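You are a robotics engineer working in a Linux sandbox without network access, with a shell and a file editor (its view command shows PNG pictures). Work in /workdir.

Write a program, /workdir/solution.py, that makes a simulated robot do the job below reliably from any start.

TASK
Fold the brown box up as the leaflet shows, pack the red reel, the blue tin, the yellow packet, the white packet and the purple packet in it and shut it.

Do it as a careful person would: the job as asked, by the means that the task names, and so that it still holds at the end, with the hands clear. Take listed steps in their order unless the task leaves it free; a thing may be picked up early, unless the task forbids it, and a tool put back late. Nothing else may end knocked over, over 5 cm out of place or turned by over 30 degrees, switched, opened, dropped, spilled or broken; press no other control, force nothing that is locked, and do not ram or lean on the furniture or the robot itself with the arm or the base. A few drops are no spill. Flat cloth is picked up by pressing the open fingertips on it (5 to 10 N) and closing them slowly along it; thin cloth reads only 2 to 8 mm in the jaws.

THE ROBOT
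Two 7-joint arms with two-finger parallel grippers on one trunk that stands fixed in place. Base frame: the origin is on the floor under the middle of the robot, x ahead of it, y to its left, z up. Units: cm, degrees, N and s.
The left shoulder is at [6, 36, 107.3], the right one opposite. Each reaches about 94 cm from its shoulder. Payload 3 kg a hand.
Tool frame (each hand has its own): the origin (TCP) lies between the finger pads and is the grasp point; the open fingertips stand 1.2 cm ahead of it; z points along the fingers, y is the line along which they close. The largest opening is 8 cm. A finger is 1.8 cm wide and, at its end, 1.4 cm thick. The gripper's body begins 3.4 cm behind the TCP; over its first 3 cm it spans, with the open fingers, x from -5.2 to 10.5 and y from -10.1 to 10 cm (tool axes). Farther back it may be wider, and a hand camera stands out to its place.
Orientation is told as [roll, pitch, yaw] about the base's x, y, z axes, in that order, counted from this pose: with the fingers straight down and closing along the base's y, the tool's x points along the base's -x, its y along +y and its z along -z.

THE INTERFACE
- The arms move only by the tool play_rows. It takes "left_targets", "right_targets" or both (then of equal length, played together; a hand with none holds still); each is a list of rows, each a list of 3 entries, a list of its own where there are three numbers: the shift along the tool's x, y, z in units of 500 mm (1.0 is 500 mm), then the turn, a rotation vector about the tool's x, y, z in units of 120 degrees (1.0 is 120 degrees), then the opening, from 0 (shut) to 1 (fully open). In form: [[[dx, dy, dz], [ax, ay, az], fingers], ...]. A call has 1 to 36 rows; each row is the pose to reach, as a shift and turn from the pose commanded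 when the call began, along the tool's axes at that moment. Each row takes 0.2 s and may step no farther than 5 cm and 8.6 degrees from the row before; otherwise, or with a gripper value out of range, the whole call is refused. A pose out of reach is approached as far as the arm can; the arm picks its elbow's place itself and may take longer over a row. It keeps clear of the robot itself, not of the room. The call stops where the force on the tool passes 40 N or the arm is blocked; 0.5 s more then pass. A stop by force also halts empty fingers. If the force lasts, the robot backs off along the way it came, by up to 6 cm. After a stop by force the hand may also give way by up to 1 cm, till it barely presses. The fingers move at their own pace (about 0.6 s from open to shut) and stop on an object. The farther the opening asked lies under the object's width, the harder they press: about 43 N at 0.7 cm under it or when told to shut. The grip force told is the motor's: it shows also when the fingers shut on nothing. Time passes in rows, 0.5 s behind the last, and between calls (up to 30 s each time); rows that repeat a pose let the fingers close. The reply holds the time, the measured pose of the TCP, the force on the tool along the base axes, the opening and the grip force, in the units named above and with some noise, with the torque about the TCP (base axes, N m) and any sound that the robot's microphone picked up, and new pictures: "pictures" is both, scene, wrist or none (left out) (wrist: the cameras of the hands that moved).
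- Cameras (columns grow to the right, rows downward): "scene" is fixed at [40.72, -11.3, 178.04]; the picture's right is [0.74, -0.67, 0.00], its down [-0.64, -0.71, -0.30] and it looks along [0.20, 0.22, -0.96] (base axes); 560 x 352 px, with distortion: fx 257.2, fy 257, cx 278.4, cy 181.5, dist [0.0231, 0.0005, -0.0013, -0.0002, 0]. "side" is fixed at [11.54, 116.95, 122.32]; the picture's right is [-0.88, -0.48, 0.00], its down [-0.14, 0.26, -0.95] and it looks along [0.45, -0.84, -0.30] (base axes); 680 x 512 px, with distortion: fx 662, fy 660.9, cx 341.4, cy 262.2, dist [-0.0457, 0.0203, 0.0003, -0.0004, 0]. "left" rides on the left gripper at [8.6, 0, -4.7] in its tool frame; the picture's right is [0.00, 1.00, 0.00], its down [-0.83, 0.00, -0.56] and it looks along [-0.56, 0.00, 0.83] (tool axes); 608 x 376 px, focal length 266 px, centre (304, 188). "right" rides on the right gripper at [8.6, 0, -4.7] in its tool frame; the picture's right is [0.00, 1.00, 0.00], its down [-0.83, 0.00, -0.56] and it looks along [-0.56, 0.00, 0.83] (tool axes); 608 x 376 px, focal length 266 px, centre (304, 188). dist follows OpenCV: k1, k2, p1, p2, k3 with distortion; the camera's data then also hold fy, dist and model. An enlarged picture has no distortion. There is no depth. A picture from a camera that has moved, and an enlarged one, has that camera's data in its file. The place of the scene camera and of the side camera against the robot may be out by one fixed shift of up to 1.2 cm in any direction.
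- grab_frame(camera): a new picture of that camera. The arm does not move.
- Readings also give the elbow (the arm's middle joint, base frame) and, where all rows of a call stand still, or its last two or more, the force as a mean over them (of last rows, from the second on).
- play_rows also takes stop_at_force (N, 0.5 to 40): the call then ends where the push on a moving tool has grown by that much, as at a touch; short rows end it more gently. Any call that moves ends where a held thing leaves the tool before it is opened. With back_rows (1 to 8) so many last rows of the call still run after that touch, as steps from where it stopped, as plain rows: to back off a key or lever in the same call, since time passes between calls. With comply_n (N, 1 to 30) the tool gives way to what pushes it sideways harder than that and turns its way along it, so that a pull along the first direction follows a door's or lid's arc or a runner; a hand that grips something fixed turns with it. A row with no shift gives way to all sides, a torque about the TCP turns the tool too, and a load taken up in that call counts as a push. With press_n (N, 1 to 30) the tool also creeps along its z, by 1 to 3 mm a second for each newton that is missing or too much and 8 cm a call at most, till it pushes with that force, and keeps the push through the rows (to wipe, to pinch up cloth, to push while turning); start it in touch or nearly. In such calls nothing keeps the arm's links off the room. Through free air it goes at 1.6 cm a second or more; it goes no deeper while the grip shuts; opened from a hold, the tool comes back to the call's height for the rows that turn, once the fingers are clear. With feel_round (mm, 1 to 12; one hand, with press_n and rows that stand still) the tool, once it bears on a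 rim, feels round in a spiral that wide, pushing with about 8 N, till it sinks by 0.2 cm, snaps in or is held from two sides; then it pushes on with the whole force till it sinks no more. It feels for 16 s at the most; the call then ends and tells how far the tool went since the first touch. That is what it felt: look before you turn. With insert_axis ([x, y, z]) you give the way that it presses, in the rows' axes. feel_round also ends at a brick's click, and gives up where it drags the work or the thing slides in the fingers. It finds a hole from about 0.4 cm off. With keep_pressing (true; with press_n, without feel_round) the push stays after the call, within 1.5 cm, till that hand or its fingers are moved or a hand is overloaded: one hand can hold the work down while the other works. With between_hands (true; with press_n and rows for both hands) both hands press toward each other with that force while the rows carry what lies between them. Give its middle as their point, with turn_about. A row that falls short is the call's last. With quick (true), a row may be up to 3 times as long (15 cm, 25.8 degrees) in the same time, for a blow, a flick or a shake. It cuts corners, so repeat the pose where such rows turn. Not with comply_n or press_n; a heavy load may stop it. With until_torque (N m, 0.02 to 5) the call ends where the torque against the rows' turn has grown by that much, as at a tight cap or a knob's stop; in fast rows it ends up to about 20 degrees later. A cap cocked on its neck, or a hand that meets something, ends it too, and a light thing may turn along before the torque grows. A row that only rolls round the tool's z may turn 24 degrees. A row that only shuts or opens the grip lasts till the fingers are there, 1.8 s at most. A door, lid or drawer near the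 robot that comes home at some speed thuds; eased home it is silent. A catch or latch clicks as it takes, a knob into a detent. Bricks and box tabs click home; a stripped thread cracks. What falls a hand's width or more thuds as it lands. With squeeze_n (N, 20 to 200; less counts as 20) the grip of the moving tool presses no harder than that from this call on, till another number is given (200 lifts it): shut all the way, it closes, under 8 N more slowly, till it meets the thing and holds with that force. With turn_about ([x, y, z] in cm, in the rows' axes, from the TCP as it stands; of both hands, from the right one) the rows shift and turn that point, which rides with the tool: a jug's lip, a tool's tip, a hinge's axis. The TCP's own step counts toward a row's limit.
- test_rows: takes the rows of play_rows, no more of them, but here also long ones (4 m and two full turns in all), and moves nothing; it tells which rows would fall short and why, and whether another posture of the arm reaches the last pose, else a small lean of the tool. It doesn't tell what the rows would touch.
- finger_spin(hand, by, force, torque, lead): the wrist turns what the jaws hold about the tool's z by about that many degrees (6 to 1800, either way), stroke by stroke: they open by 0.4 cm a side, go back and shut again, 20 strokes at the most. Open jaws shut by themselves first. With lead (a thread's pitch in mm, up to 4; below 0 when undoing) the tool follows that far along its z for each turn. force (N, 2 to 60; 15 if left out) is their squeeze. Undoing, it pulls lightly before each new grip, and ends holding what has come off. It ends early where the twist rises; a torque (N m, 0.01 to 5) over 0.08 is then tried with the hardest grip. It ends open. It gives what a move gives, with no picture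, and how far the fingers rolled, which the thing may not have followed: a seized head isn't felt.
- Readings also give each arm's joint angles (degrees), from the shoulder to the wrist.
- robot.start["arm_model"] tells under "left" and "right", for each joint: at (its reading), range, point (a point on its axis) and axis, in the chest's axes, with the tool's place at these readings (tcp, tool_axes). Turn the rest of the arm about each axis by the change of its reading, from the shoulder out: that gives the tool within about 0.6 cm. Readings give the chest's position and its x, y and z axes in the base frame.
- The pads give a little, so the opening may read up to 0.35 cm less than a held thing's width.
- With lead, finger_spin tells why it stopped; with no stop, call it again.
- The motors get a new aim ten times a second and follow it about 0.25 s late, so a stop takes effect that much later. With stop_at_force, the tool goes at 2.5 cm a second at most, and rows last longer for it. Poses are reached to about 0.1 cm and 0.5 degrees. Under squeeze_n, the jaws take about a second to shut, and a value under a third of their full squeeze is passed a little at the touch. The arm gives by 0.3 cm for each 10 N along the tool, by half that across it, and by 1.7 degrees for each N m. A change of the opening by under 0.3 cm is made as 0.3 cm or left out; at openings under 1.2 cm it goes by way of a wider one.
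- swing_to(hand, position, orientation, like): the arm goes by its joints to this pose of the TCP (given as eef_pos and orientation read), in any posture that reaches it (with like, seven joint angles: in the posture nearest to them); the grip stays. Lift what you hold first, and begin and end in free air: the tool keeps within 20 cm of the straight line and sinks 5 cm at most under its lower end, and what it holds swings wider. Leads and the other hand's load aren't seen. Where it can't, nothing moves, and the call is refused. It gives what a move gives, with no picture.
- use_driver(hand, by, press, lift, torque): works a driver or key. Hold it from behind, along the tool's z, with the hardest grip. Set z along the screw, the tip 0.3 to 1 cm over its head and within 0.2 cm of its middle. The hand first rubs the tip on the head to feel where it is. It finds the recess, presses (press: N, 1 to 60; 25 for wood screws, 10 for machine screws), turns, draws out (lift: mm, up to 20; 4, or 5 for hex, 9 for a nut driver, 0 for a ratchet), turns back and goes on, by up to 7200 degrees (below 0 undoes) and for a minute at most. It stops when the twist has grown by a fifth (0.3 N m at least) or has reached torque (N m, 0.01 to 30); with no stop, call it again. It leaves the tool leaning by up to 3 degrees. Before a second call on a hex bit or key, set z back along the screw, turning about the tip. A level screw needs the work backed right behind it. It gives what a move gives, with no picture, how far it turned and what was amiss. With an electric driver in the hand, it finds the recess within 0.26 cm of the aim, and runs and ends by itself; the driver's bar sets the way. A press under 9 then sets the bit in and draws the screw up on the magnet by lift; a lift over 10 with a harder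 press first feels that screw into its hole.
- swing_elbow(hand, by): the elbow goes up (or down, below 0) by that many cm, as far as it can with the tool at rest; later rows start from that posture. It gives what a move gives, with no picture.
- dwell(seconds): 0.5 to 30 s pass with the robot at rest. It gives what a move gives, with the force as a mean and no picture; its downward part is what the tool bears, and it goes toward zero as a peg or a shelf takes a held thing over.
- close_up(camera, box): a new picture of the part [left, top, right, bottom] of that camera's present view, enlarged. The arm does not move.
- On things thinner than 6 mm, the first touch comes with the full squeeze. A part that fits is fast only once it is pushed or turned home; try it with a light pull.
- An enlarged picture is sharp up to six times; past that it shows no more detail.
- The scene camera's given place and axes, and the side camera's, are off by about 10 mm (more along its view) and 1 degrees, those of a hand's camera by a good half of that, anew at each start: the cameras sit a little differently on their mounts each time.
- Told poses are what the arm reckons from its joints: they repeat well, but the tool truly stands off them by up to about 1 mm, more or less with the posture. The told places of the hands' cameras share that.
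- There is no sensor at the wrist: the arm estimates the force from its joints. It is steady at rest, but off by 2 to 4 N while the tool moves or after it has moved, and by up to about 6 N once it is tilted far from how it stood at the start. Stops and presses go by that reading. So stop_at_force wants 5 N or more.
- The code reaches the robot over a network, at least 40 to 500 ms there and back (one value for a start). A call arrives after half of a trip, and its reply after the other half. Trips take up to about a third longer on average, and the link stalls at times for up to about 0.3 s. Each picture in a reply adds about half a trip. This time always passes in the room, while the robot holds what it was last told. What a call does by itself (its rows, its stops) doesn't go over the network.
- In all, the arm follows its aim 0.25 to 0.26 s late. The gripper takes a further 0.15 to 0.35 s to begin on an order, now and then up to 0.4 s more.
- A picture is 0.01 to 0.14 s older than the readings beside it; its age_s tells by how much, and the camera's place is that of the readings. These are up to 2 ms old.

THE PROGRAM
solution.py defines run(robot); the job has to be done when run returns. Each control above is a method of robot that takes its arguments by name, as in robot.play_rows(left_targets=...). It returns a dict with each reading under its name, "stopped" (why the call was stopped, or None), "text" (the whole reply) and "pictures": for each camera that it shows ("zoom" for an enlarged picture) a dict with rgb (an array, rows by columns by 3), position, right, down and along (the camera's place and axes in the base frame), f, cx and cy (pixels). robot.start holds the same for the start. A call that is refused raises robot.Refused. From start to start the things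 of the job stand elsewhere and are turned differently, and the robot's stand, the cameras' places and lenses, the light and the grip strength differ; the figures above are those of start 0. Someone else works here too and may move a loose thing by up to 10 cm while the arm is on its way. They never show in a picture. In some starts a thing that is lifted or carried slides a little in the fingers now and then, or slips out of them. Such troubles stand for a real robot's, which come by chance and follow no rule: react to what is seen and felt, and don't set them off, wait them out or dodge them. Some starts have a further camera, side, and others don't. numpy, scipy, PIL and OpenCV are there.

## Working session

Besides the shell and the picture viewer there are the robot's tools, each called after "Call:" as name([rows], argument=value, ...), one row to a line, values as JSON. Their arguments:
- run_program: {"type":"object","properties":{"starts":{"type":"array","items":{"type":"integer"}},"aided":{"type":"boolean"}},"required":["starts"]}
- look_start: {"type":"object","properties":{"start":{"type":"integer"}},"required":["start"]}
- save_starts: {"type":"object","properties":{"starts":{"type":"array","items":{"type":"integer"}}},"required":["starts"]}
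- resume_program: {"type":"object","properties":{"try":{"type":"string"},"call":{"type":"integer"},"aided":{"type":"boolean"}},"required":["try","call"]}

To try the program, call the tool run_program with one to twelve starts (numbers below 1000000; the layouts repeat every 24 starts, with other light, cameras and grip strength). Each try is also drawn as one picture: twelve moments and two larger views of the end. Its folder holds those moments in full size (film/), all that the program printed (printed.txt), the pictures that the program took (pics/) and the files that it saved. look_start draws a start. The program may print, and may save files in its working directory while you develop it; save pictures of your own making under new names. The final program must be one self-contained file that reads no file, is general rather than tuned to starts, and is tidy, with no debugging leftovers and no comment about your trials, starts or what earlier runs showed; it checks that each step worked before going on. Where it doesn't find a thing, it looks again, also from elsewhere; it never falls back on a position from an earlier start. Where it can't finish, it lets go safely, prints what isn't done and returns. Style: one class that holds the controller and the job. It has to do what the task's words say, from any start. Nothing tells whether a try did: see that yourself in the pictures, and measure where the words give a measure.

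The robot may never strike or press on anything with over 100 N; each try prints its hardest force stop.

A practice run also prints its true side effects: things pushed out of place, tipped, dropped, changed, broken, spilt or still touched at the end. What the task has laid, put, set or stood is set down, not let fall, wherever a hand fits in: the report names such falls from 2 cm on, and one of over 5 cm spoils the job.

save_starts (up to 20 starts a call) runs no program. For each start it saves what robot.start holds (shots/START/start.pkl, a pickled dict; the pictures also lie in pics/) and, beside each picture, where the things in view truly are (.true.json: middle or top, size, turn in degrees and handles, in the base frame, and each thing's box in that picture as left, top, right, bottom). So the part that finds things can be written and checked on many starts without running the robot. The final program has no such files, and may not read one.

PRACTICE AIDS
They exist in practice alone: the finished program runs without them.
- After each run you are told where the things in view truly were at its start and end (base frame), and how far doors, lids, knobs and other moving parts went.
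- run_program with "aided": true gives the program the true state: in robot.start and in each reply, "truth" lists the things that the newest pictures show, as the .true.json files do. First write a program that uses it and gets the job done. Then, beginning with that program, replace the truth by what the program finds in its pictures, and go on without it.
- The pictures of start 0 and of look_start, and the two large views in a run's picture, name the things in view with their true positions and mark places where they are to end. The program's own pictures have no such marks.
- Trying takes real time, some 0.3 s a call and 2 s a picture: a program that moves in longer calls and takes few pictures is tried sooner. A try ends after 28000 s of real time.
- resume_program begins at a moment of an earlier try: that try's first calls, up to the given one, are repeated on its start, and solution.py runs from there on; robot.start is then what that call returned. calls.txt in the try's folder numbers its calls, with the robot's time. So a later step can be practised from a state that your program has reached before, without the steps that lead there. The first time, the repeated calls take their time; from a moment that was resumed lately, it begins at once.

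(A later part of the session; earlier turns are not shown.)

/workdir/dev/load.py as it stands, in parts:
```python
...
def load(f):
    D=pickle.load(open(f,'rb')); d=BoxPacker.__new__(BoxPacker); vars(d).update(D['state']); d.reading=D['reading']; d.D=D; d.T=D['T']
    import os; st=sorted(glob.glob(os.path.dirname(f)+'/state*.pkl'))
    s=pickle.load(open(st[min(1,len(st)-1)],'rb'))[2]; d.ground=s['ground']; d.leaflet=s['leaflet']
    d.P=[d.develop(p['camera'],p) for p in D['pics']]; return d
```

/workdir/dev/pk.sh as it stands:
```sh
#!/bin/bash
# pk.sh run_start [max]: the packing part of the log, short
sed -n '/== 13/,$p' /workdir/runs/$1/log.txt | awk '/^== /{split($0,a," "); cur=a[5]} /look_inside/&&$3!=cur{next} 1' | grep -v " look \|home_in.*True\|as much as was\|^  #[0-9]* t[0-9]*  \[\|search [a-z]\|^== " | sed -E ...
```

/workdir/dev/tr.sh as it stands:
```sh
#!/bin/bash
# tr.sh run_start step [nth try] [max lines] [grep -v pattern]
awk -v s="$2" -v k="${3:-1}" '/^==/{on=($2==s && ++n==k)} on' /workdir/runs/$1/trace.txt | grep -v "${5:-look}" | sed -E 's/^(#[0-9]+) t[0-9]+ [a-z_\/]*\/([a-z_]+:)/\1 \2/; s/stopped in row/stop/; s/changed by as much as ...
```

Call:
run_program(starts=[61,62,65,66], aided=true)

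```text
start 61: the program ran to its end; ended at 1508 s after 595 calls; force stops 8, the hardest at 51 N; side effects: none; picture: runs/079_start61/film.png
truly, at the start (base frame, cm): brown box middle [67.5, -7.8, 74.1], turned 161.0 degrees; red reel middle [56.0, 31.1, 74.9], turned -145.0 degrees; brown box inside top [67.4, -7.9, 74.3], turned 161.0 degrees; blue tin middle [65.7, 26.3, 74.9], turned -126.0 degrees; yellow packet middle [82.6, 18.7, 74.9], turned -12.0 degrees; white packet middle [70.5, -48.4, 74.8], turned -119.0 degrees; purple packet middle [93.1, -41.9, 74.9], turned 47.0 degrees; brown box right lid wing middle [49.1, -25.3, 74.1], turned to 0.0 degrees (shut 90.0, open 0.0); brown box right back ear middle [51.7, -14.3, 74.1], turned to 0.0 degrees (shut 90.0, open 0.0); brown box back wall middle [63.8, -18.5, 74.1], turned to -0.0 degrees (shut 90.0, open 0.0); brown box lid middle [60.4, -28.7, 74.1], turned to 0.0 degrees (shut 90.0, open 0.0); brown box right side middle [55.3, -3.6, 74.1], turned to 0.0 degrees (shut 90.0, open 0.0); brown box lid flap middle [57.0, -38.5, 74.1], turned to 0.0 degrees (shut 90.0, open 0.0); brown box right front ear middle [59.0, 7.0, 74.1], turned to -0.0 degrees (shut 90.0, open 0.0); brown box left lid wing middle [71.4, -32.8, 74.1], turned to 0.0 degrees (shut 90.0, open 0.0); brown box left back ear middle [76.0, -22.5, 74.1], turned to 0.0 degrees (shut 90.0, open 0.0)
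truly, at the end (base frame, cm): brown box middle [51.1, 2.1, 74.1], turned -180.0 degrees; red reel middle [60.3, 34.7, 74.9], turned -145.0 degrees; brown box inside top [51.1, 2.0, 74.3], turned -180.0 degrees; blue tin middle [68.0, 28.6, 74.9], turned -125.0 degrees; yellow packet middle [80.3, 20.9, 74.9], turned -12.0 degrees; white packet middle [70.5, -48.4, 74.8], turned -119.0 degrees; purple packet middle [82.0, -42.3, 74.9], turned 47.0 degrees; brown box lid flap middle [51.4, -30.3, 74.6], turned to 0.4 degrees (shut 90.0, open 0.0)
truly, parts that move: brown box right lid wing turns from 90 (shut) to 0 (open) degrees: 0 at the start, 0 to 0 on the way, 0 at the end; brown box right back ear turns from 90 (shut) to 0 (open) degrees: 0 at the start, -24 to 164.6 on the way, 94.9 at the end; brown box back wall turns from 90 (shut) to 0 (open) degrees: -0 at the start, -0 to 20.7 on the way, 2.5 at the end; brown box lid turns from 90 (shut) to 0 (open) degrees: 0 at the start, -1.9 to 6.8 on the way, -1.9 at the end; brown box right side turns from 90 (shut) to 0 (open) degrees: 0 at the start, 0 to 144.9 on the way, 89.3 at the end; brown box lid flap turns from 90 (shut) to 0 (open) degrees: 0 at the start, 0 to 0.4 on the way, 0.4 at the end; brown box right front ear turns from 90 (shut) to 0 (open) degrees: -0 at the start, -24 to 145.4 on the way, 89.6 at the end; brown box left lid wing turns from 90 (shut) to 0 (open) degrees: 0 at the start, 0 to 8.3 on the way, 1.2 at the end
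Stopped, as the tabs don't click into their slots. Not done: fold the front, fold the far wing, fold the near wing, fold the flap, fold the back, pack the red reel, pack the blue tin, pack the yellow packet, pack the purple packet, pack the white packet, check the packing, shut the box, push the box onto the table.

start 62: the program ran to its end; ended at 1392 s after 578 calls; force stops 0; side effects: none; picture: runs/079_start62/film.png
truly, at the start (base frame, cm): brown box middle [69.7, -9.3, 74.1], turned 173.0 degrees; red reel middle [65.3, 31.1, 74.9], turned 42.0 degrees; brown box inside top [69.7, -9.5, 74.3], turned 173.0 degrees; blue tin middle [82.3, 15.8, 74.9], turned -44.0 degrees; yellow packet middle [60.5, 15.8, 74.9], turned -123.0 degrees; white packet middle [86.6, -49.7, 74.8], turned 76.0 degrees; purple packet middle [66.8, -52.9, 74.9], turned -62.0 degrees; brown box right front ear middle [58.4, 3.4, 74.1], turned to -0.0 degrees (shut 90.0, open 0.0); brown box inner wall middle [71.8, 7.8, 74.1], turned to -0.0 degrees (shut 90.0, open 0.0); brown box right lid wing middle [55.3, -30.2, 74.1], turned to 0.0 degrees (shut 90.0, open 0.0); brown box right back ear middle [55.6, -19.0, 74.1], turned to 0.0 degrees (shut 90.0, open 0.0); brown box wall top middle [71.4, 4.9, 74.1], turned to -0.0 degrees (shut 90.0, open 0.0); brown box front wall middle [71.1, 1.9, 74.1], turned to -0.0 degrees (shut 90.0, open 0.0); brown box right side middle [57.0, -7.8, 74.1], turned to 0.0 degrees (shut 90.0, open 0.0); brown box lid middle [67.0, -31.3, 74.1], turned to 0.0 degrees (shut 90.0, open 0.0); brown box back wall middle [68.3, -20.6, 74.1], turned to -0.0 degrees (shut 90.0, open 0.0)
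truly, at the end (base frame, cm): brown box middle [63.9, 2.6, 74.1], turned -180.0 degrees; red reel middle [68.0, -1.8, 75.2], turned 2.0 degrees; brown box inside top [63.9, 2.4, 74.3], turned -180.0 degrees; blue tin middle [59.5, -1.9, 75.2], turned -85.0 degrees; yellow packet middle [58.5, 6.0, 75.2], turned -85.0 degrees; white packet middle [63.7, 4.4, 75.1], turned -88.0 degrees; purple packet middle [68.9, 5.6, 75.2], turned -89.0 degrees; brown box wall top middle [63.8, 10.9, 79.5], turned to 89.8 degrees (shut 90.0, open 0.0); brown box lid flap middle [63.8, 10.1, 77.3], turned to 87.6 degrees (shut 90.0, open 0.0); brown box front wall middle [63.8, 11.3, 76.8], turned to 89.5 degrees (shut 90.0, open 0.0); brown box inner wall middle [63.8, 10.5, 76.8], turned to 89.4 degrees (shut 90.0, open 0.0); brown box left front ear middle [71.0, 11.0, 76.8], turned to 89.6 degrees (shut 90.0, open 0.0); brown box right front ear middle [56.6, 10.9, 76.8], turned to 89.6 degrees (shut 90.0, open 0.0); brown box lid middle [63.9, 1.9, 79.5], turned to 92.1 degrees (shut 90.0, open 0.0); brown box left lid wing middle [73.3, 2.3, 77.4], turned to 96.2 degrees (shut 90.0, open 0.0); brown box left side middle [74.0, 2.6, 76.8], turned to 90.3 degrees (shut 90.0, open 0.0)
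truly, parts that move: brown box right front ear turns from 90 (shut) to 0 (open) degrees: -0 at the start, -23.3 to 145.9 on the way, 89.6 at the end; brown box inner wall turns from 90 (shut) to 0 (open) degrees: -0 at the start, -0 to 109.2 on the way, 89.4 at the end; brown box right lid wing turns from 90 (shut) to 0 (open) degrees: 0 at the start, 0 to 157.8 on the way, 92.7 at the end; brown box right back ear turns from 90 (shut) to 0 (open) degrees: 0 at the start, -23.3 to 162.4 on the way, 90.3 at the end; brown box wall top turns from 90 (shut) to 0 (open) degrees: -0 at the start, -0 to 98.5 on the way, 89.8 at the end; brown box front wall turns from 90 (shut) to 0 (open) degrees: -0 at the start, -0.3 to 90.8 on the way, 89.5 at the end; brown box right side turns from 90 (shut) to 0 (open) degrees: 0 at the start, 0 to 144.6 on the way, 90.8 at the end; brown box lid turns from 90 (shut) to 0 (open) degrees: 0 at the start, -1.7 to 92.2 on the way, 92.1 at the end
The box is folded, packed and shut.

start 65: the program ran to its end; ended at 4260 s after 2149 calls; force stops 0; side effects: parcel elastic was dropped, not set down; purple packet was let fall 6 cm into its place; picture: runs/079_start65/film.png
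truly, at the start (base frame, cm): brown box middle [61.7, -2.9, 74.1], turned -163.0 degrees; red reel middle [67.1, 24.8, 74.9], turned -155.0 degrees; brown box inside top [61.7, -3.1, 74.3], turned -163.0 degrees; blue tin middle [72.0, 38.7, 74.9], turned 89.0 degrees; yellow packet middle [77.6, 23.9, 74.9], turned -87.0 degrees; white packet middle [52.0, -45.5, 74.8], turned -110.0 degrees; purple packet middle [61.3, -59.7, 74.9], turned 172.0 degrees; brown box right lid wing middle [56.9, -27.8, 74.1], turned to 0.0 degrees (shut 90.0, open 0.0); brown box inner wall middle [56.7, 13.6, 74.1], turned to -0.0 degrees (shut 90.0, open 0.0); brown box wall top middle [57.5, 10.8, 74.1], turned to -0.0 degrees (shut 90.0, open 0.0); brown box right back ear middle [52.7, -17.4, 74.1], turned to 0.0 degrees (shut 90.0, open 0.0); brown box lid middle [68.1, -24.1, 74.1], turned to 0.0 degrees (shut 90.0, open 0.0); brown box front wall middle [58.4, 8.0, 74.1], turned to -0.0 degrees (shut 90.0, open 0.0); brown box left front ear middle [70.7, 11.6, 74.1], turned to -0.0 degrees (shut 90.0, open 0.0); brown box lid flap middle [71.1, -34.0, 74.1], turned to 0.0 degrees (shut 90.0, open 0.0); brown box back wall middle [65.0, -13.7, 74.1], turned to -0.0 degrees (shut 90.0, open 0.0)
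truly, at the end (base frame, cm): brown box middle [50.6, 1.9, 74.1], turned 180.0 degrees; red reel middle [54.8, -2.3, 75.2], turned 165.0 degrees; brown box inside top [50.6, 1.7, 74.3], turned 180.0 degrees; blue tin middle [46.4, -2.4, 75.2], turned -99.0 degrees; yellow packet middle [45.5, 4.7, 75.2], turned -90.0 degrees; white packet middle [53.8, -47.7, 74.8], turned -110.0 degrees; purple packet middle [63.2, 4.5, 74.9], turned -81.0 degrees; brown box lid flap middle [50.4, -22.6, 89.7], turned to 78.1 degrees (shut 90.0, open 0.0)
truly, parts that move: brown box right lid wing turns from 90 (shut) to 0 (open) degrees: 0 at the start, 0 to 158.4 on the way, 93.5 at the end; brown box inner wall turns from 90 (shut) to 0 (open) degrees: -0 at the start, -0 to 109.7 on the way, 89.1 at the end; brown box wall top turns from 90 (shut) to 0 (open) degrees: -0 at the start, -0 to 98.3 on the way, 90.1 at the end; brown box right back ear turns from 90 (shut) to 0 (open) degrees: 0 at the start, -24.3 to 161.5 on the way, 94.8 at the end; brown box lid turns from 90 (shut) to 0 (open) degrees: 0 at the start, -1.8 to 11.8 on the way, -0.2 at the end; brown box front wall turns from 90 (shut) to 0 (open) degrees: -0 at the start, -0 to 90.7 on the way, 89.5 at the end; brown box left front ear turns from 90 (shut) to 0 (open) degrees: -0 at the start, -27.1 to 142.6 on the way, 89.6 at the end; brown box lid flap turns from 90 (shut) to 0 (open) degrees: 0 at the start, 0 to 134 on the way, 78.1 at the end
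Stopped, as the purple packet isn't in the box. Not done: pack the purple packet, pack the white packet, check the packing, shut the box, push the box onto the table.

start 66: the program ran to its end; ended at 1558 s after 658 calls; force stops 0; side effects: white packet was let fall 4 cm into its place; picture: runs/079_start66/film.png
truly, at the start (base frame, cm): brown box middle [62.7, -2.3, 74.1], turned 174.0 degrees; red reel middle [55.1, 31.9, 74.9], turned 101.0 degrees; brown box inside top [62.7, -2.5, 74.3], turned 174.0 degrees; blue tin middle [82.2, 17.6, 74.9], turned 138.0 degrees; yellow packet middle [85.5, 4.8, 74.9], turned -98.0 degrees; white packet middle [63.7, -46.1, 74.8], turned -78.0 degrees; purple packet middle [74.8, -43.0, 74.9], turned 38.0 degrees; brown box lid flap middle [59.4, -34.6, 74.1], turned to 0.0 degrees (shut 90.0, open 0.0); brown box lid middle [60.4, -24.3, 74.1], turned to 0.0 degrees (shut 90.0, open 0.0); brown box right lid wing middle [48.7, -23.4, 74.1], turned to 0.0 degrees (shut 90.0, open 0.0); brown box left lid wing middle [72.1, -25.8, 74.1], turned to 0.0 degrees (shut 90.0, open 0.0); brown box right front ear middle [51.1, 10.2, 74.1], turned to -0.0 degrees (shut 90.0, open 0.0); brown box back wall middle [61.5, -13.6, 74.1], turned to -0.0 degrees (shut 90.0, open 0.0); brown box inner wall middle [64.4, 14.9, 74.1], turned to -0.0 degrees (shut 90.0, open 0.0); brown box wall top middle [64.1, 12.0, 74.1], turned to -0.0 degrees (shut 90.0, open 0.0); brown box front wall middle [63.8, 9.0, 74.1], turned to -0.0 degrees (shut 90.0, open 0.0)
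truly, at the end (base frame, cm): brown box middle [57.7, 5.4, 74.1], turned -179.0 degrees; red reel middle [53.6, 1.1, 75.2], turned -81.0 degrees; brown box inside top [57.7, 5.3, 74.3], turned -179.0 degrees; blue tin middle [50.2, 15.4, 76.6], turned 165.0 degrees; yellow packet middle [52.5, 8.2, 75.2], turned -84.0 degrees; white packet middle [58.9, 7.5, 76.0], turned 92.0 degrees; purple packet middle [63.1, 8.5, 75.2], turned 92.0 degrees; brown box wall top middle [57.5, 13.8, 79.5], turned to 90.0 degrees (shut 90.0, open 0.0); brown box lid flap middle [57.6, 13.0, 77.4], turned to 88.0 degrees (shut 90.0, open 0.0); brown box front wall middle [57.5, 14.1, 76.8], turned to 89.5 degrees (shut 90.0, open 0.0); brown box inner wall middle [57.5, 13.4, 76.8], turned to 89.2 degrees (shut 90.0, open 0.0); brown box left front ear middle [64.7, 14.0, 76.8], turned to 89.6 degrees (shut 90.0, open 0.0); brown box right front ear middle [50.3, 13.6, 76.8], turned to 89.6 degrees (shut 90.0, open 0.0); brown box lid middle [57.8, 4.7, 79.5], turned to 91.7 degrees (shut 90.0, open 0.0); brown box left lid wing middle [67.2, 5.3, 77.5], turned to 96.6 degrees (shut 90.0, open 0.0); brown box left side middle [67.9, 5.7, 76.8], turned to 90.2 degrees (shut 90.0, open 0.0)
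truly, parts that move: brown box lid flap turns from 90 (shut) to 0 (open) degrees: 0 at the start, 0 to 135.3 on the way, 88 at the end; brown box lid turns from 90 (shut) to 0 (open) degrees: 0 at the start, -1.8 to 91.8 on the way, 91.7 at the end; brown box right lid wing turns from 90 (shut) to 0 (open) degrees: 0 at the start, 0 to 159.3 on the way, 93.7 at the end; brown box left lid wing turns from 90 (shut) to 0 (open) degrees: 0 at the start, 0 to 163.9 on the way, 96.6 at the end; brown box right front ear turns from 90 (shut) to 0 (open) degrees: -0 at the start, -23.7 to 143.2 on the way, 89.6 at the end; brown box back wall turns from 90 (shut) to 0 (open) degrees: -0 at the start, -0 to 90.6 on the way, 87.6 at the end; brown box inner wall turns from 90 (shut) to 0 (open) degrees: -0 at the start, -0 to 109.3 on the way, 89.2 at the end; brown box wall top turns from 90 (shut) to 0 (open) degrees: -0 at the start, -0 to 98.4 on the way, 90 at the end
The box is folded, packed and shut.
```

```bash
cd /workdir
echo "--- 66"; dev/pk.sh 079_start66 22; echo "--- 65"; dev/pk.sh 079_start65 14; echo "--- 61"; sed -n '/== 8/,$p' runs/079_start61/log.txt | grep -v "left the tool\|force 3" | sed -E 's/ +/ /g; s/\[.f.,.*//' | cut -c1-150 | head -24
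```

```text
--- 66
 DROP ! red reel at [-4.2 -4.26] -> [-4.2 -6.4 2.9] 0.0 90
 #324 WITHDRAW dropped 
 #335 in red reel T [54.9, 8.2, 76.9] 0.0 90 score 0.39 [-4.49 -6.61]
 #348 in red reel T [53.8, 4.6, 75.2] -82.0 180 score 0.36 [-3.2 -2.8]
 #369 in red reel F [54.9, -2.5, 75.2] -82.0 180 score 0.35 [0. 0.]
 #389 WITHDRAW the red reel is nowhere to be seen ['attempt', 'f', 'pack', 'search_item', 'search_item']
 #401 in red reel T [54.9, -2.5, 75.2] -82.0 180 score 0.35 [-4.2 4.4]
 #422 in red reel T [54.9, -2.4, 75.2] -82.0 180 score 0.35 [-4.2 4.3]
 DROP ! blue tin at [-2. -9.05] -> [ -0.1 -12.1 2.6] 171.0 81
 #434 WITHDRAW dropped 
 #445 in blue tin T [50.8, 13.9, 76.6] 171.0 81 score 0.36 [-4.21 4.19]
 #466 in blue tin T [50.8, 13.9, 76.6] 171.0 81 score 0.36 [4.19 4.31]
 #486 in yellow T [45.6, 4.1, 75.2] -86.0 0 score 0.76 [ 5.21 -2.58]
 #507 in purple T [56.1, 4.2, 75.2] 90.0 0 score 0.68 [-5.39 -2.81]
 DROP ! white at [-2.77 -1.7 ] -> [-5.6 -2.1 2.9] 96.0 0
 #520 WITHDRAW dropped 
 #532 in white T [56.3, 3.5, 76.9] 96.0 0 score 0.67 [-5.99 -1.72]
 #545 in white T [53.9, 3.5, 76.9] 96.0 0 score 0.63 [-3.9 -1.79]
 #558 in white T [51.6, 3.3, 76.1] 90.0 23 score 0.65 [-1.21 -1.8 ]
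 #571 in white T [51.6, 3.3, 76.1] 90.0 23 score 0.65 [-1.21 -1.7 ]
 #584 in white T [51.6, 3.3, 76.1] 90.0 23 score 0.65 [-1.21 -1.7 ]
 #597 in white T [51.6, 3.3, 76.1] 90.0 23 score 0.66 [-1.21 -1.8 ]
--- 65
 #309 in red reel T [54.8, -2.3, 75.2] 165.0 0 score 0.64 [-4.33 4.27]
 DROP ! blue tin at [-2. -5.76] -> [ -1.9 -14.7 0.8] -59.0 180
 #321 WITHDRAW dropped 
 #332 in blue tin F [52.6, 16.6, 74.9] -59.0 180 score 0.31 [0. 0.]
 found [52.5 16.75 0. ] [52.6, 16.6, 74.9]
 #346 slide blue tin True [53.27 21.98 0. ] [53.3, 21.9, 74.9] -58.0 180
 #365 in blue tin T [46.4, -2.4, 75.2] -99.0 180 score 0.80 [4.17 4.33]
 #385 in yellow T [45.5, 4.7, 75.2] -90.0 0 score 0.56 [ 5.12 -2.67]
 DROP ! purple at [-9.57 -2.8 ] -> [-12.6 -2.7 0.8] -81.0 0
 #398 WITHDRAW dropped 
 #409 in purple F [63.2, 4.5, 74.9] -81.0 0 score 0.21 [0. 0.]
 found [ 63. 4.5 105. ] [63.2, 4.5, 74.9]
 #417 home_in purple F [63.2, 4.5, 74.9] -81.0 0
 found [ 63. 4.5 105. ] [63.2, 4.5, 74.9]
--- 61
== 8 fold the front (call 192, t 440)
 #226 ! roll_front/latch_front: stopped in row 2 (left hand): passed its limit at 40 N 
 #233 ! roll_front/latch_front: heard: click, click
 #234 ! roll_front/latch_front/grip: stopped in row 1 (left hand): passed its limit at 41 N 
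 #237 WITHDRAW a hand was stopped ['roll_front', 'latch_front', 'grip', 'go2', 'go', 'move']
 #237 t550 [51.4, 2.3, 74.2] 178.0 0 FrWa=90 InWa=92 lFrEa=90 lSi=90 rFrEa=90 rSi=89 WaTo=87
== 8 fold the front (call 243, t 570)
 #247 t575 look [ 51.41 2.34 178.47] n[175, 175] [51.4, 2.3, 74.1] 178.0 0 
 measure front 88 89.5
 #256 t591 look [ 50.53 2.03 179.62] n[232, 232] [50.5, 2.0, 74.1] 179.0 0 
 #314 WITHDRAW the tabs don't click into their slots ['attempt', 'f', 'fold', 'roll_front', 'latch_front']
 #314 t763 [50.6, 2.0, 74.2] 180.0 0 InWa=89 WaTo=90
== 8 fold the front (call 320, t 782)
 #324 t787 look [ 50.61 2.13 179.84] n[177, 177] [50.6, 2.1, 74.1] 180.0 0 
 measure front 88 89.5
 #356 ! roll_front/latch_front: stopped in row 2 (left hand): passed its limit at 48 N 
 #370 ! roll_front/latch_front/grip: stopped in row 1 (left hand): passed its limit at 51 N 
 #373 WITHDRAW a hand was stopped ['roll_front', 'latch_front', 'grip', 'go2', 'go', 'move']
 #373 t909 [50.7, 2.2, 74.2] 180.0 0 BaWa=2 WaTo=91
== 8 fold the front (call 379, t 928)
 #383 t933 look [ 50.75 2.23 179.8 ] n[177, 177] [50.7, 2.1, 74.1] 180.0 0 
 measure front 88 89.5
 #403 ! roll_front/latch_front: stopped in row 2 (left hand): passed its limit at 40 N 
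 #424 ! roll_front/latch_front: stopped in row 2 (left hand): passed its limit at 40 N 
```

```bash
cd /workdir && W=150 dev/tr.sh 079_start61 8 1 34 | sed -E 's/ e[0-9]+//g; s/roll_front/rf/; s/latch_front/lf/'; echo; W=150 dev/tr.sh 079_start62 8 1 36 | sed -E 's/ e[0-9]+//g; s/roll_front/rf/; s/latch_front/lf/' | tail -26
```

```text
== 8 fold the front
#193 t444 travel:324 L(8.9,-22.4,11.0) F-1,0,0 w0.0 R(-10.8,6.3,10.7) F-4,1,-1 w4.2 
#194 swing:385 L(8.9,-22.4,11.0) F0,0,1 w0.0 
#195 t448 travel:331 L(8.9,-22.4,4.0) F0,0,2 w0.0 R(-10.9,6.3,6.9) F-3,0,2 w4.2 
#196 t450 rf:1119 R(-10.8,6.3,1.2) F0,-1,0 w4.2 
#197 t453 rf:1120 R(-10.2,6.3,1.2) F-2,-1,2 w0.3 B51.2,2.3,74.2,178,0 lSi=90
#198 t454 rf:1121 R(-10.2,6.3,1.2) F2,3,16 w0.3 
#199 t461 rf:1126 L(8.9,-12.1,9.2) F-1,-2,0 w0.0 B51.2,2.1,74.2,179,0 FrWa=68 InWa=6 lFrEa=88 WaTo=7
#200 t464 rf:1128 L(9.0,-22.3,5.0) F0,0,1 w0.0 B51.4,2.3,74.2,178,0 BaWa=2 FrWa=32 InWa=1 lFrEa=85 WaTo=1
#201 t468 travel:324 L(3.2,-23.1,10.9) F2,-1,0 w0.0 
#202 swing:385 L(3.2,-23.1,10.9) F0,0,0 w0.0 
#203 t472 travel:331 L(3.2,-23.1,3.7) F-2,-1,1 w0.0 
#204 t476 rf:1130 L(3.2,-13.3,8.9) F1,-1,-2 w5.5 B51.3,2.3,74.3,179,1 FrWa=82 InWa=4 lFrEa=89 rFrEa=88 WaTo=5
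#205 t480 rf:1132 L(3.3,-7.5,5.7) F2,-3,4 w5.5 B51.3,2.2,74.2,179,0 FrWa=91 InWa=13 lFrEa=99 rFrEa=96 WaTo=58
#206 t482 rf:1133 L(3.2,-7.4,5.1) F1,-2,5 w5.5 B51.3,2.2,74.1,179,0 rFrEa=98 WaTo=68
#207 t484 rf:1134 L(3.2,-8.0,4.7) F1,3,4 w5.5 FrWa=87 lFrEa=89 rFrEa=90 rSi=90 WaTo=94
#208 t486 rf:1137 L(3.2,-7.5,4.0) F3,-5,14 w3.0 B51.4,2.4,74.1,178,0 FrWa=90 InWa=24 WaTo=98
#209 t488 rf:1138 L(3.1,-7.8,3.4) F0,2,-1 w2.3 B51.4,2.3,74.2,178,0 InWa=47 ! stop 3 (left hand): the held thing left the tool
#210 t489 rf:1138 L(3.1,-7.8,3.4) F2,-3,11 w2.3 B51.4,2.3,74.1,178,0 
#211 t492 lf:1151 L(3.1,-7.8,2.1) F0,-2,12 w2.2 B51.4,2.3,74.2,178,0 InWa=60
#212 t494 lf:1152 L(3.1,-7.6,1.8) F0,2,3 w2.8 B51.4,2.3,74.1,178,0 InWa=55 WaTo=97
#213 t498 lf:1153 L(3.1,-7.7,0.8) F1,0,14 w2.8 B51.4,2.3,74.2,178,0 InWa=61
#214 t500 lf:1154 L(3.1,-7.6,0.8) F6,-6,24 w2.8 B51.4,2.3,74.1,178,0 
#215 wait:1155 L(3.1,-7.6,0.8) F5,-5,23 w2.8 R(-10.4,6.3,1.2) F-3,2,1 w0.3 B51.4,2.3,74.2,178,0 
#216 t507 lf:1156 L(3.2,-7.5,1.6) F-1,1,-2 w2.8 B51.3,2.3,74.6,179,2 lSi=92
#217 t511 lf:1158 L(3.1,-8.2,1.5) F-2,6,-1 w2.3 B51.3,2.6,74.5,178,2 FrWa=89 InWa=73 WaTo=90
#218 t514 lf:1159 L(3.1,-8.1,0.9) F1,2,15 w2.2 B51.4,2.5,74.1,178,0 InWa=77 lSi=90 WaTo=87
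#219 grip:1160 L(3.1,-8.0,0.9) F0,3,2 w3.0 B51.4,2.4,74.2,178,0 InWa=73
#220 t519 lf:1161 L(3.2,-8.2,1.6) F0,2,0 w3.0 B51.5,2.5,74.2,177,0 InWa=68 WaTo=90
#221 t523 lf:1162 L(3.2,-8.2,0.9) F7,-1,24 w3.0 B51.5,2.4,74.2,178,0 WaTo=92
#222 t527 lf:1163 L(3.2,-8.2,1.6) F0,2,-1 w3.0 B51.5,2.5,74.2,177,0 WaTo=90
#223 t529 lf:1158 L(3.2,-8.3,1.5) F2,0,4 w1.9 B51.5,2.4,74.1,178,0 InWa=85 WaTo=82
#224 t532 lf:1159 L(3.2,-8.2,1.5) F8,-2,29 w1.8 B51.5,2.4,74.1,177,0 InWa=89 WaTo=78
#225 grip:1160 L(3.2,-8.3,1.5) F1,0,0 w3.0 B51.4,2.3,74.2,178,0 InWa=100 rSi=88 WaTo=72

#193 t466 travel:331 L(3.2,-23.1,3.7) F-1,2,1 w0.0 
#194 t470 rf:1130 L(3.2,-13.3,8.9) F0,2,-2 w5.5 B55.4,1.9,74.3,180,1 FrWa=82 InWa=5 lFrEa=89 rFrEa=88 WaTo=6
#195 t474 rf:1132 L(3.2,-7.5,5.7) F0,-1,4 w5.5 B55.4,1.8,74.1,180,0 FrWa=91 InWa=13 lFrEa=99 rFrEa=97 WaTo=58
#196 t476 rf:1133 L(3.2,-7.3,5.1) F1,2,4 w5.5 lFrEa=96 WaTo=68
#197 t478 rf:1134 L(3.2,-8.0,4.8) F1,3,5 w5.5 FrWa=86 lFrEa=89 rFrEa=90 rSi=90 WaTo=94
#198 t479 rf:1137 L(3.1,-7.3,4.0) F2,-2,11 w2.9 B55.4,1.9,74.1,180,0 FrWa=90 InWa=27 WaTo=98
#199 t481 rf:1138 L(3.0,-7.6,3.5) F1,0,11 w2.2 B55.4,1.8,74.1,180,0 InWa=47
#200 t485 lf:1151 L(3.2,-7.7,1.7) F1,0,0 w2.3 B55.5,1.8,74.2,179,0 FrWa=89 InWa=64 WaTo=96 ! stop 13 (left hand): the held thing left the 
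#201 t486 lf:1151 L(3.1,-7.8,1.7) F3,1,2 w2.3 B55.5,1.9,74.1,179,0 
#202 t488 lf:1152 L(3.1,-7.7,1.7) F0,2,0 w2.8 B55.5,2.0,74.2,179,0 InWa=59
#203 t492 lf:1153 L(3.1,-7.6,0.9) F4,1,18 w2.8 InWa=62
#204 t494 lf:1154 L(3.1,-7.5,0.9) F6,-4,26 w2.9 B55.5,1.9,74.1,179,0 
#205 wait:1155 L(3.1,-7.5,0.9) F6,-4,25 w2.9 R(-10.3,6.2,1.3) F-3,2,0 w0.3 B55.5,1.9,74.2,179,0 
#206 t501 lf:1156 L(3.2,-7.5,1.5) F0,1,-3 w2.8 B55.4,1.9,74.5,179,2 lSi=91
#207 t505 lf:1158 L(3.1,-8.1,1.4) F-1,5,0 w2.2 B55.5,2.2,74.4,179,1 InWa=77 WaTo=87
#208 t508 lf:1159 L(3.1,-8.2,1.1) F4,2,19 w2.1 B55.5,2.2,74.1,178,0 InWa=82 WaTo=84
#209 grip:1160 L(3.1,-8.1,1.2) F0,3,1 w3.0 B55.5,2.0,74.2,179,0 rSi=88 WaTo=79
#210 t514 lf:1161 L(3.2,-8.2,1.5) F0,3,-2 w3.0 InWa=75 WaTo=86
#211 t518 lf:1162 L(3.1,-8.2,1.0) F7,-1,27 w3.0 B55.5,2.0,74.1,179,0 WaTo=88
#212 t521 lf:1163 L(3.2,-8.3,1.6) F1,3,-2 w3.0 B55.5,2.0,74.2,179,0 WaTo=86
#213 t524 lf:1158 L(3.1,-8.3,1.5) F1,3,2 w1.6 B55.6,2.0,74.2,179,0 InWa=96 WaTo=75
#214 t527 lf:1159 L(3.1,-8.3,1.3) F7,-1,25 w1.5 B55.6,2.0,74.1,179,0 InWa=99 WaTo=72
#215 grip:1160 L(3.0,-8.3,1.3) F0,1,0 w3.0 B55.4,1.8,74.2,180,0 InWa=107 WaTo=70
#216 t533 lf:1161 L(3.1,-8.3,1.6) F1,2,-3 w3.0 B55.4,1.9,74.2,180,0 
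#217 t536 lf:1162 L(3.1,-8.2,1.2) F10,-2,30 w3.0 B55.5,1.8,74.2,179,0 
#218 t540 lf:1163 L(3.2,-8.3,1.5) F0,0,-2 w3.0 B55.4,1.9,74.2,180,0 
```

```bash
cd /workdir && W=150 dev/tr.sh 079_start61 8 1 60 | sed -E 's/ e[0-9]+//g; s/roll_front/rf/; s/latch_front/lf/' | sed -n '35,44p'; grep -h "heard" runs/07[35-9]_start*/trace.txt | sed -E 's/.*heard/heard/' | sort | uniq -c; python3 - <<'E'
import pickle,glob,cv2,numpy as np
F=[f for f in sorted(glob.glob('/workdir/runs/079_start66/snap*.pkl')) if pickle.load(open(f,'rb'))['where'].endswith('look_inside/snap')]
I=[pickle.load(open(F[k],'rb'))['pics'][0]['rgb'][:260,130:480] for k in (0,2,-8,-1)]
cv2.imwrite('/tmp/in.png',np.hstack(I)[...,::-1])
E
```

```text
#226 t537 lf:1161 L(3.2,-8.3,1.1) F-1,2,0 w3.0 B51.4,2.4,74.2,178,0 InWa=88 WaTo=75 ! stop 2 (left hand): passed its limit at 40 N 
#230 t540 lf:1162 L(3.1,-8.2,0.9) F8,-2,25 w3.0 B51.4,2.4,74.1,178,0 InWa=72 WaTo=90
#231 t544 lf:1163 L(3.2,-8.3,1.6) F0,2,-1 w3.0 B51.5,2.4,74.2,178,0 InWa=76 WaTo=84
#232 t546 lf:1158 L(3.3,-8.4,1.5) F2,0,4 w1.3 B51.5,2.3,74.1,178,0 FrWa=90 InWa=105 WaTo=69
#233 t549 lf:1159 L(3.2,-8.4,1.2) F7,-6,24 w0.9 B51.5,2.2,74.2,178,0 InWa=100 WaTo=80 ! heard: click, click
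#234 grip:1160 L(3.2,-8.3,0.9) F0,1,1 w2.5 B51.4,2.3,74.2,178,0 InWa=92 WaTo=87 ! stop 1 (left hand): passed its limit at 41 N 
#238 grip:1403 L(3.2,-8.3,0.9) F0,1,0 w5.5 
#239 lift:1404 L(3.2,-8.3,10.9) F0,-1,0 w5.5 
#240 grip:1403 R(-10.4,6.2,1.2) F-1,0,0 w3.3 B51.4,2.3,74.1,178,0 
#241 lift:1404 R(-10.4,6.2,10.8) F-3,1,0 w3.3 
     31 heard: click, click
      2 heard: thud
```

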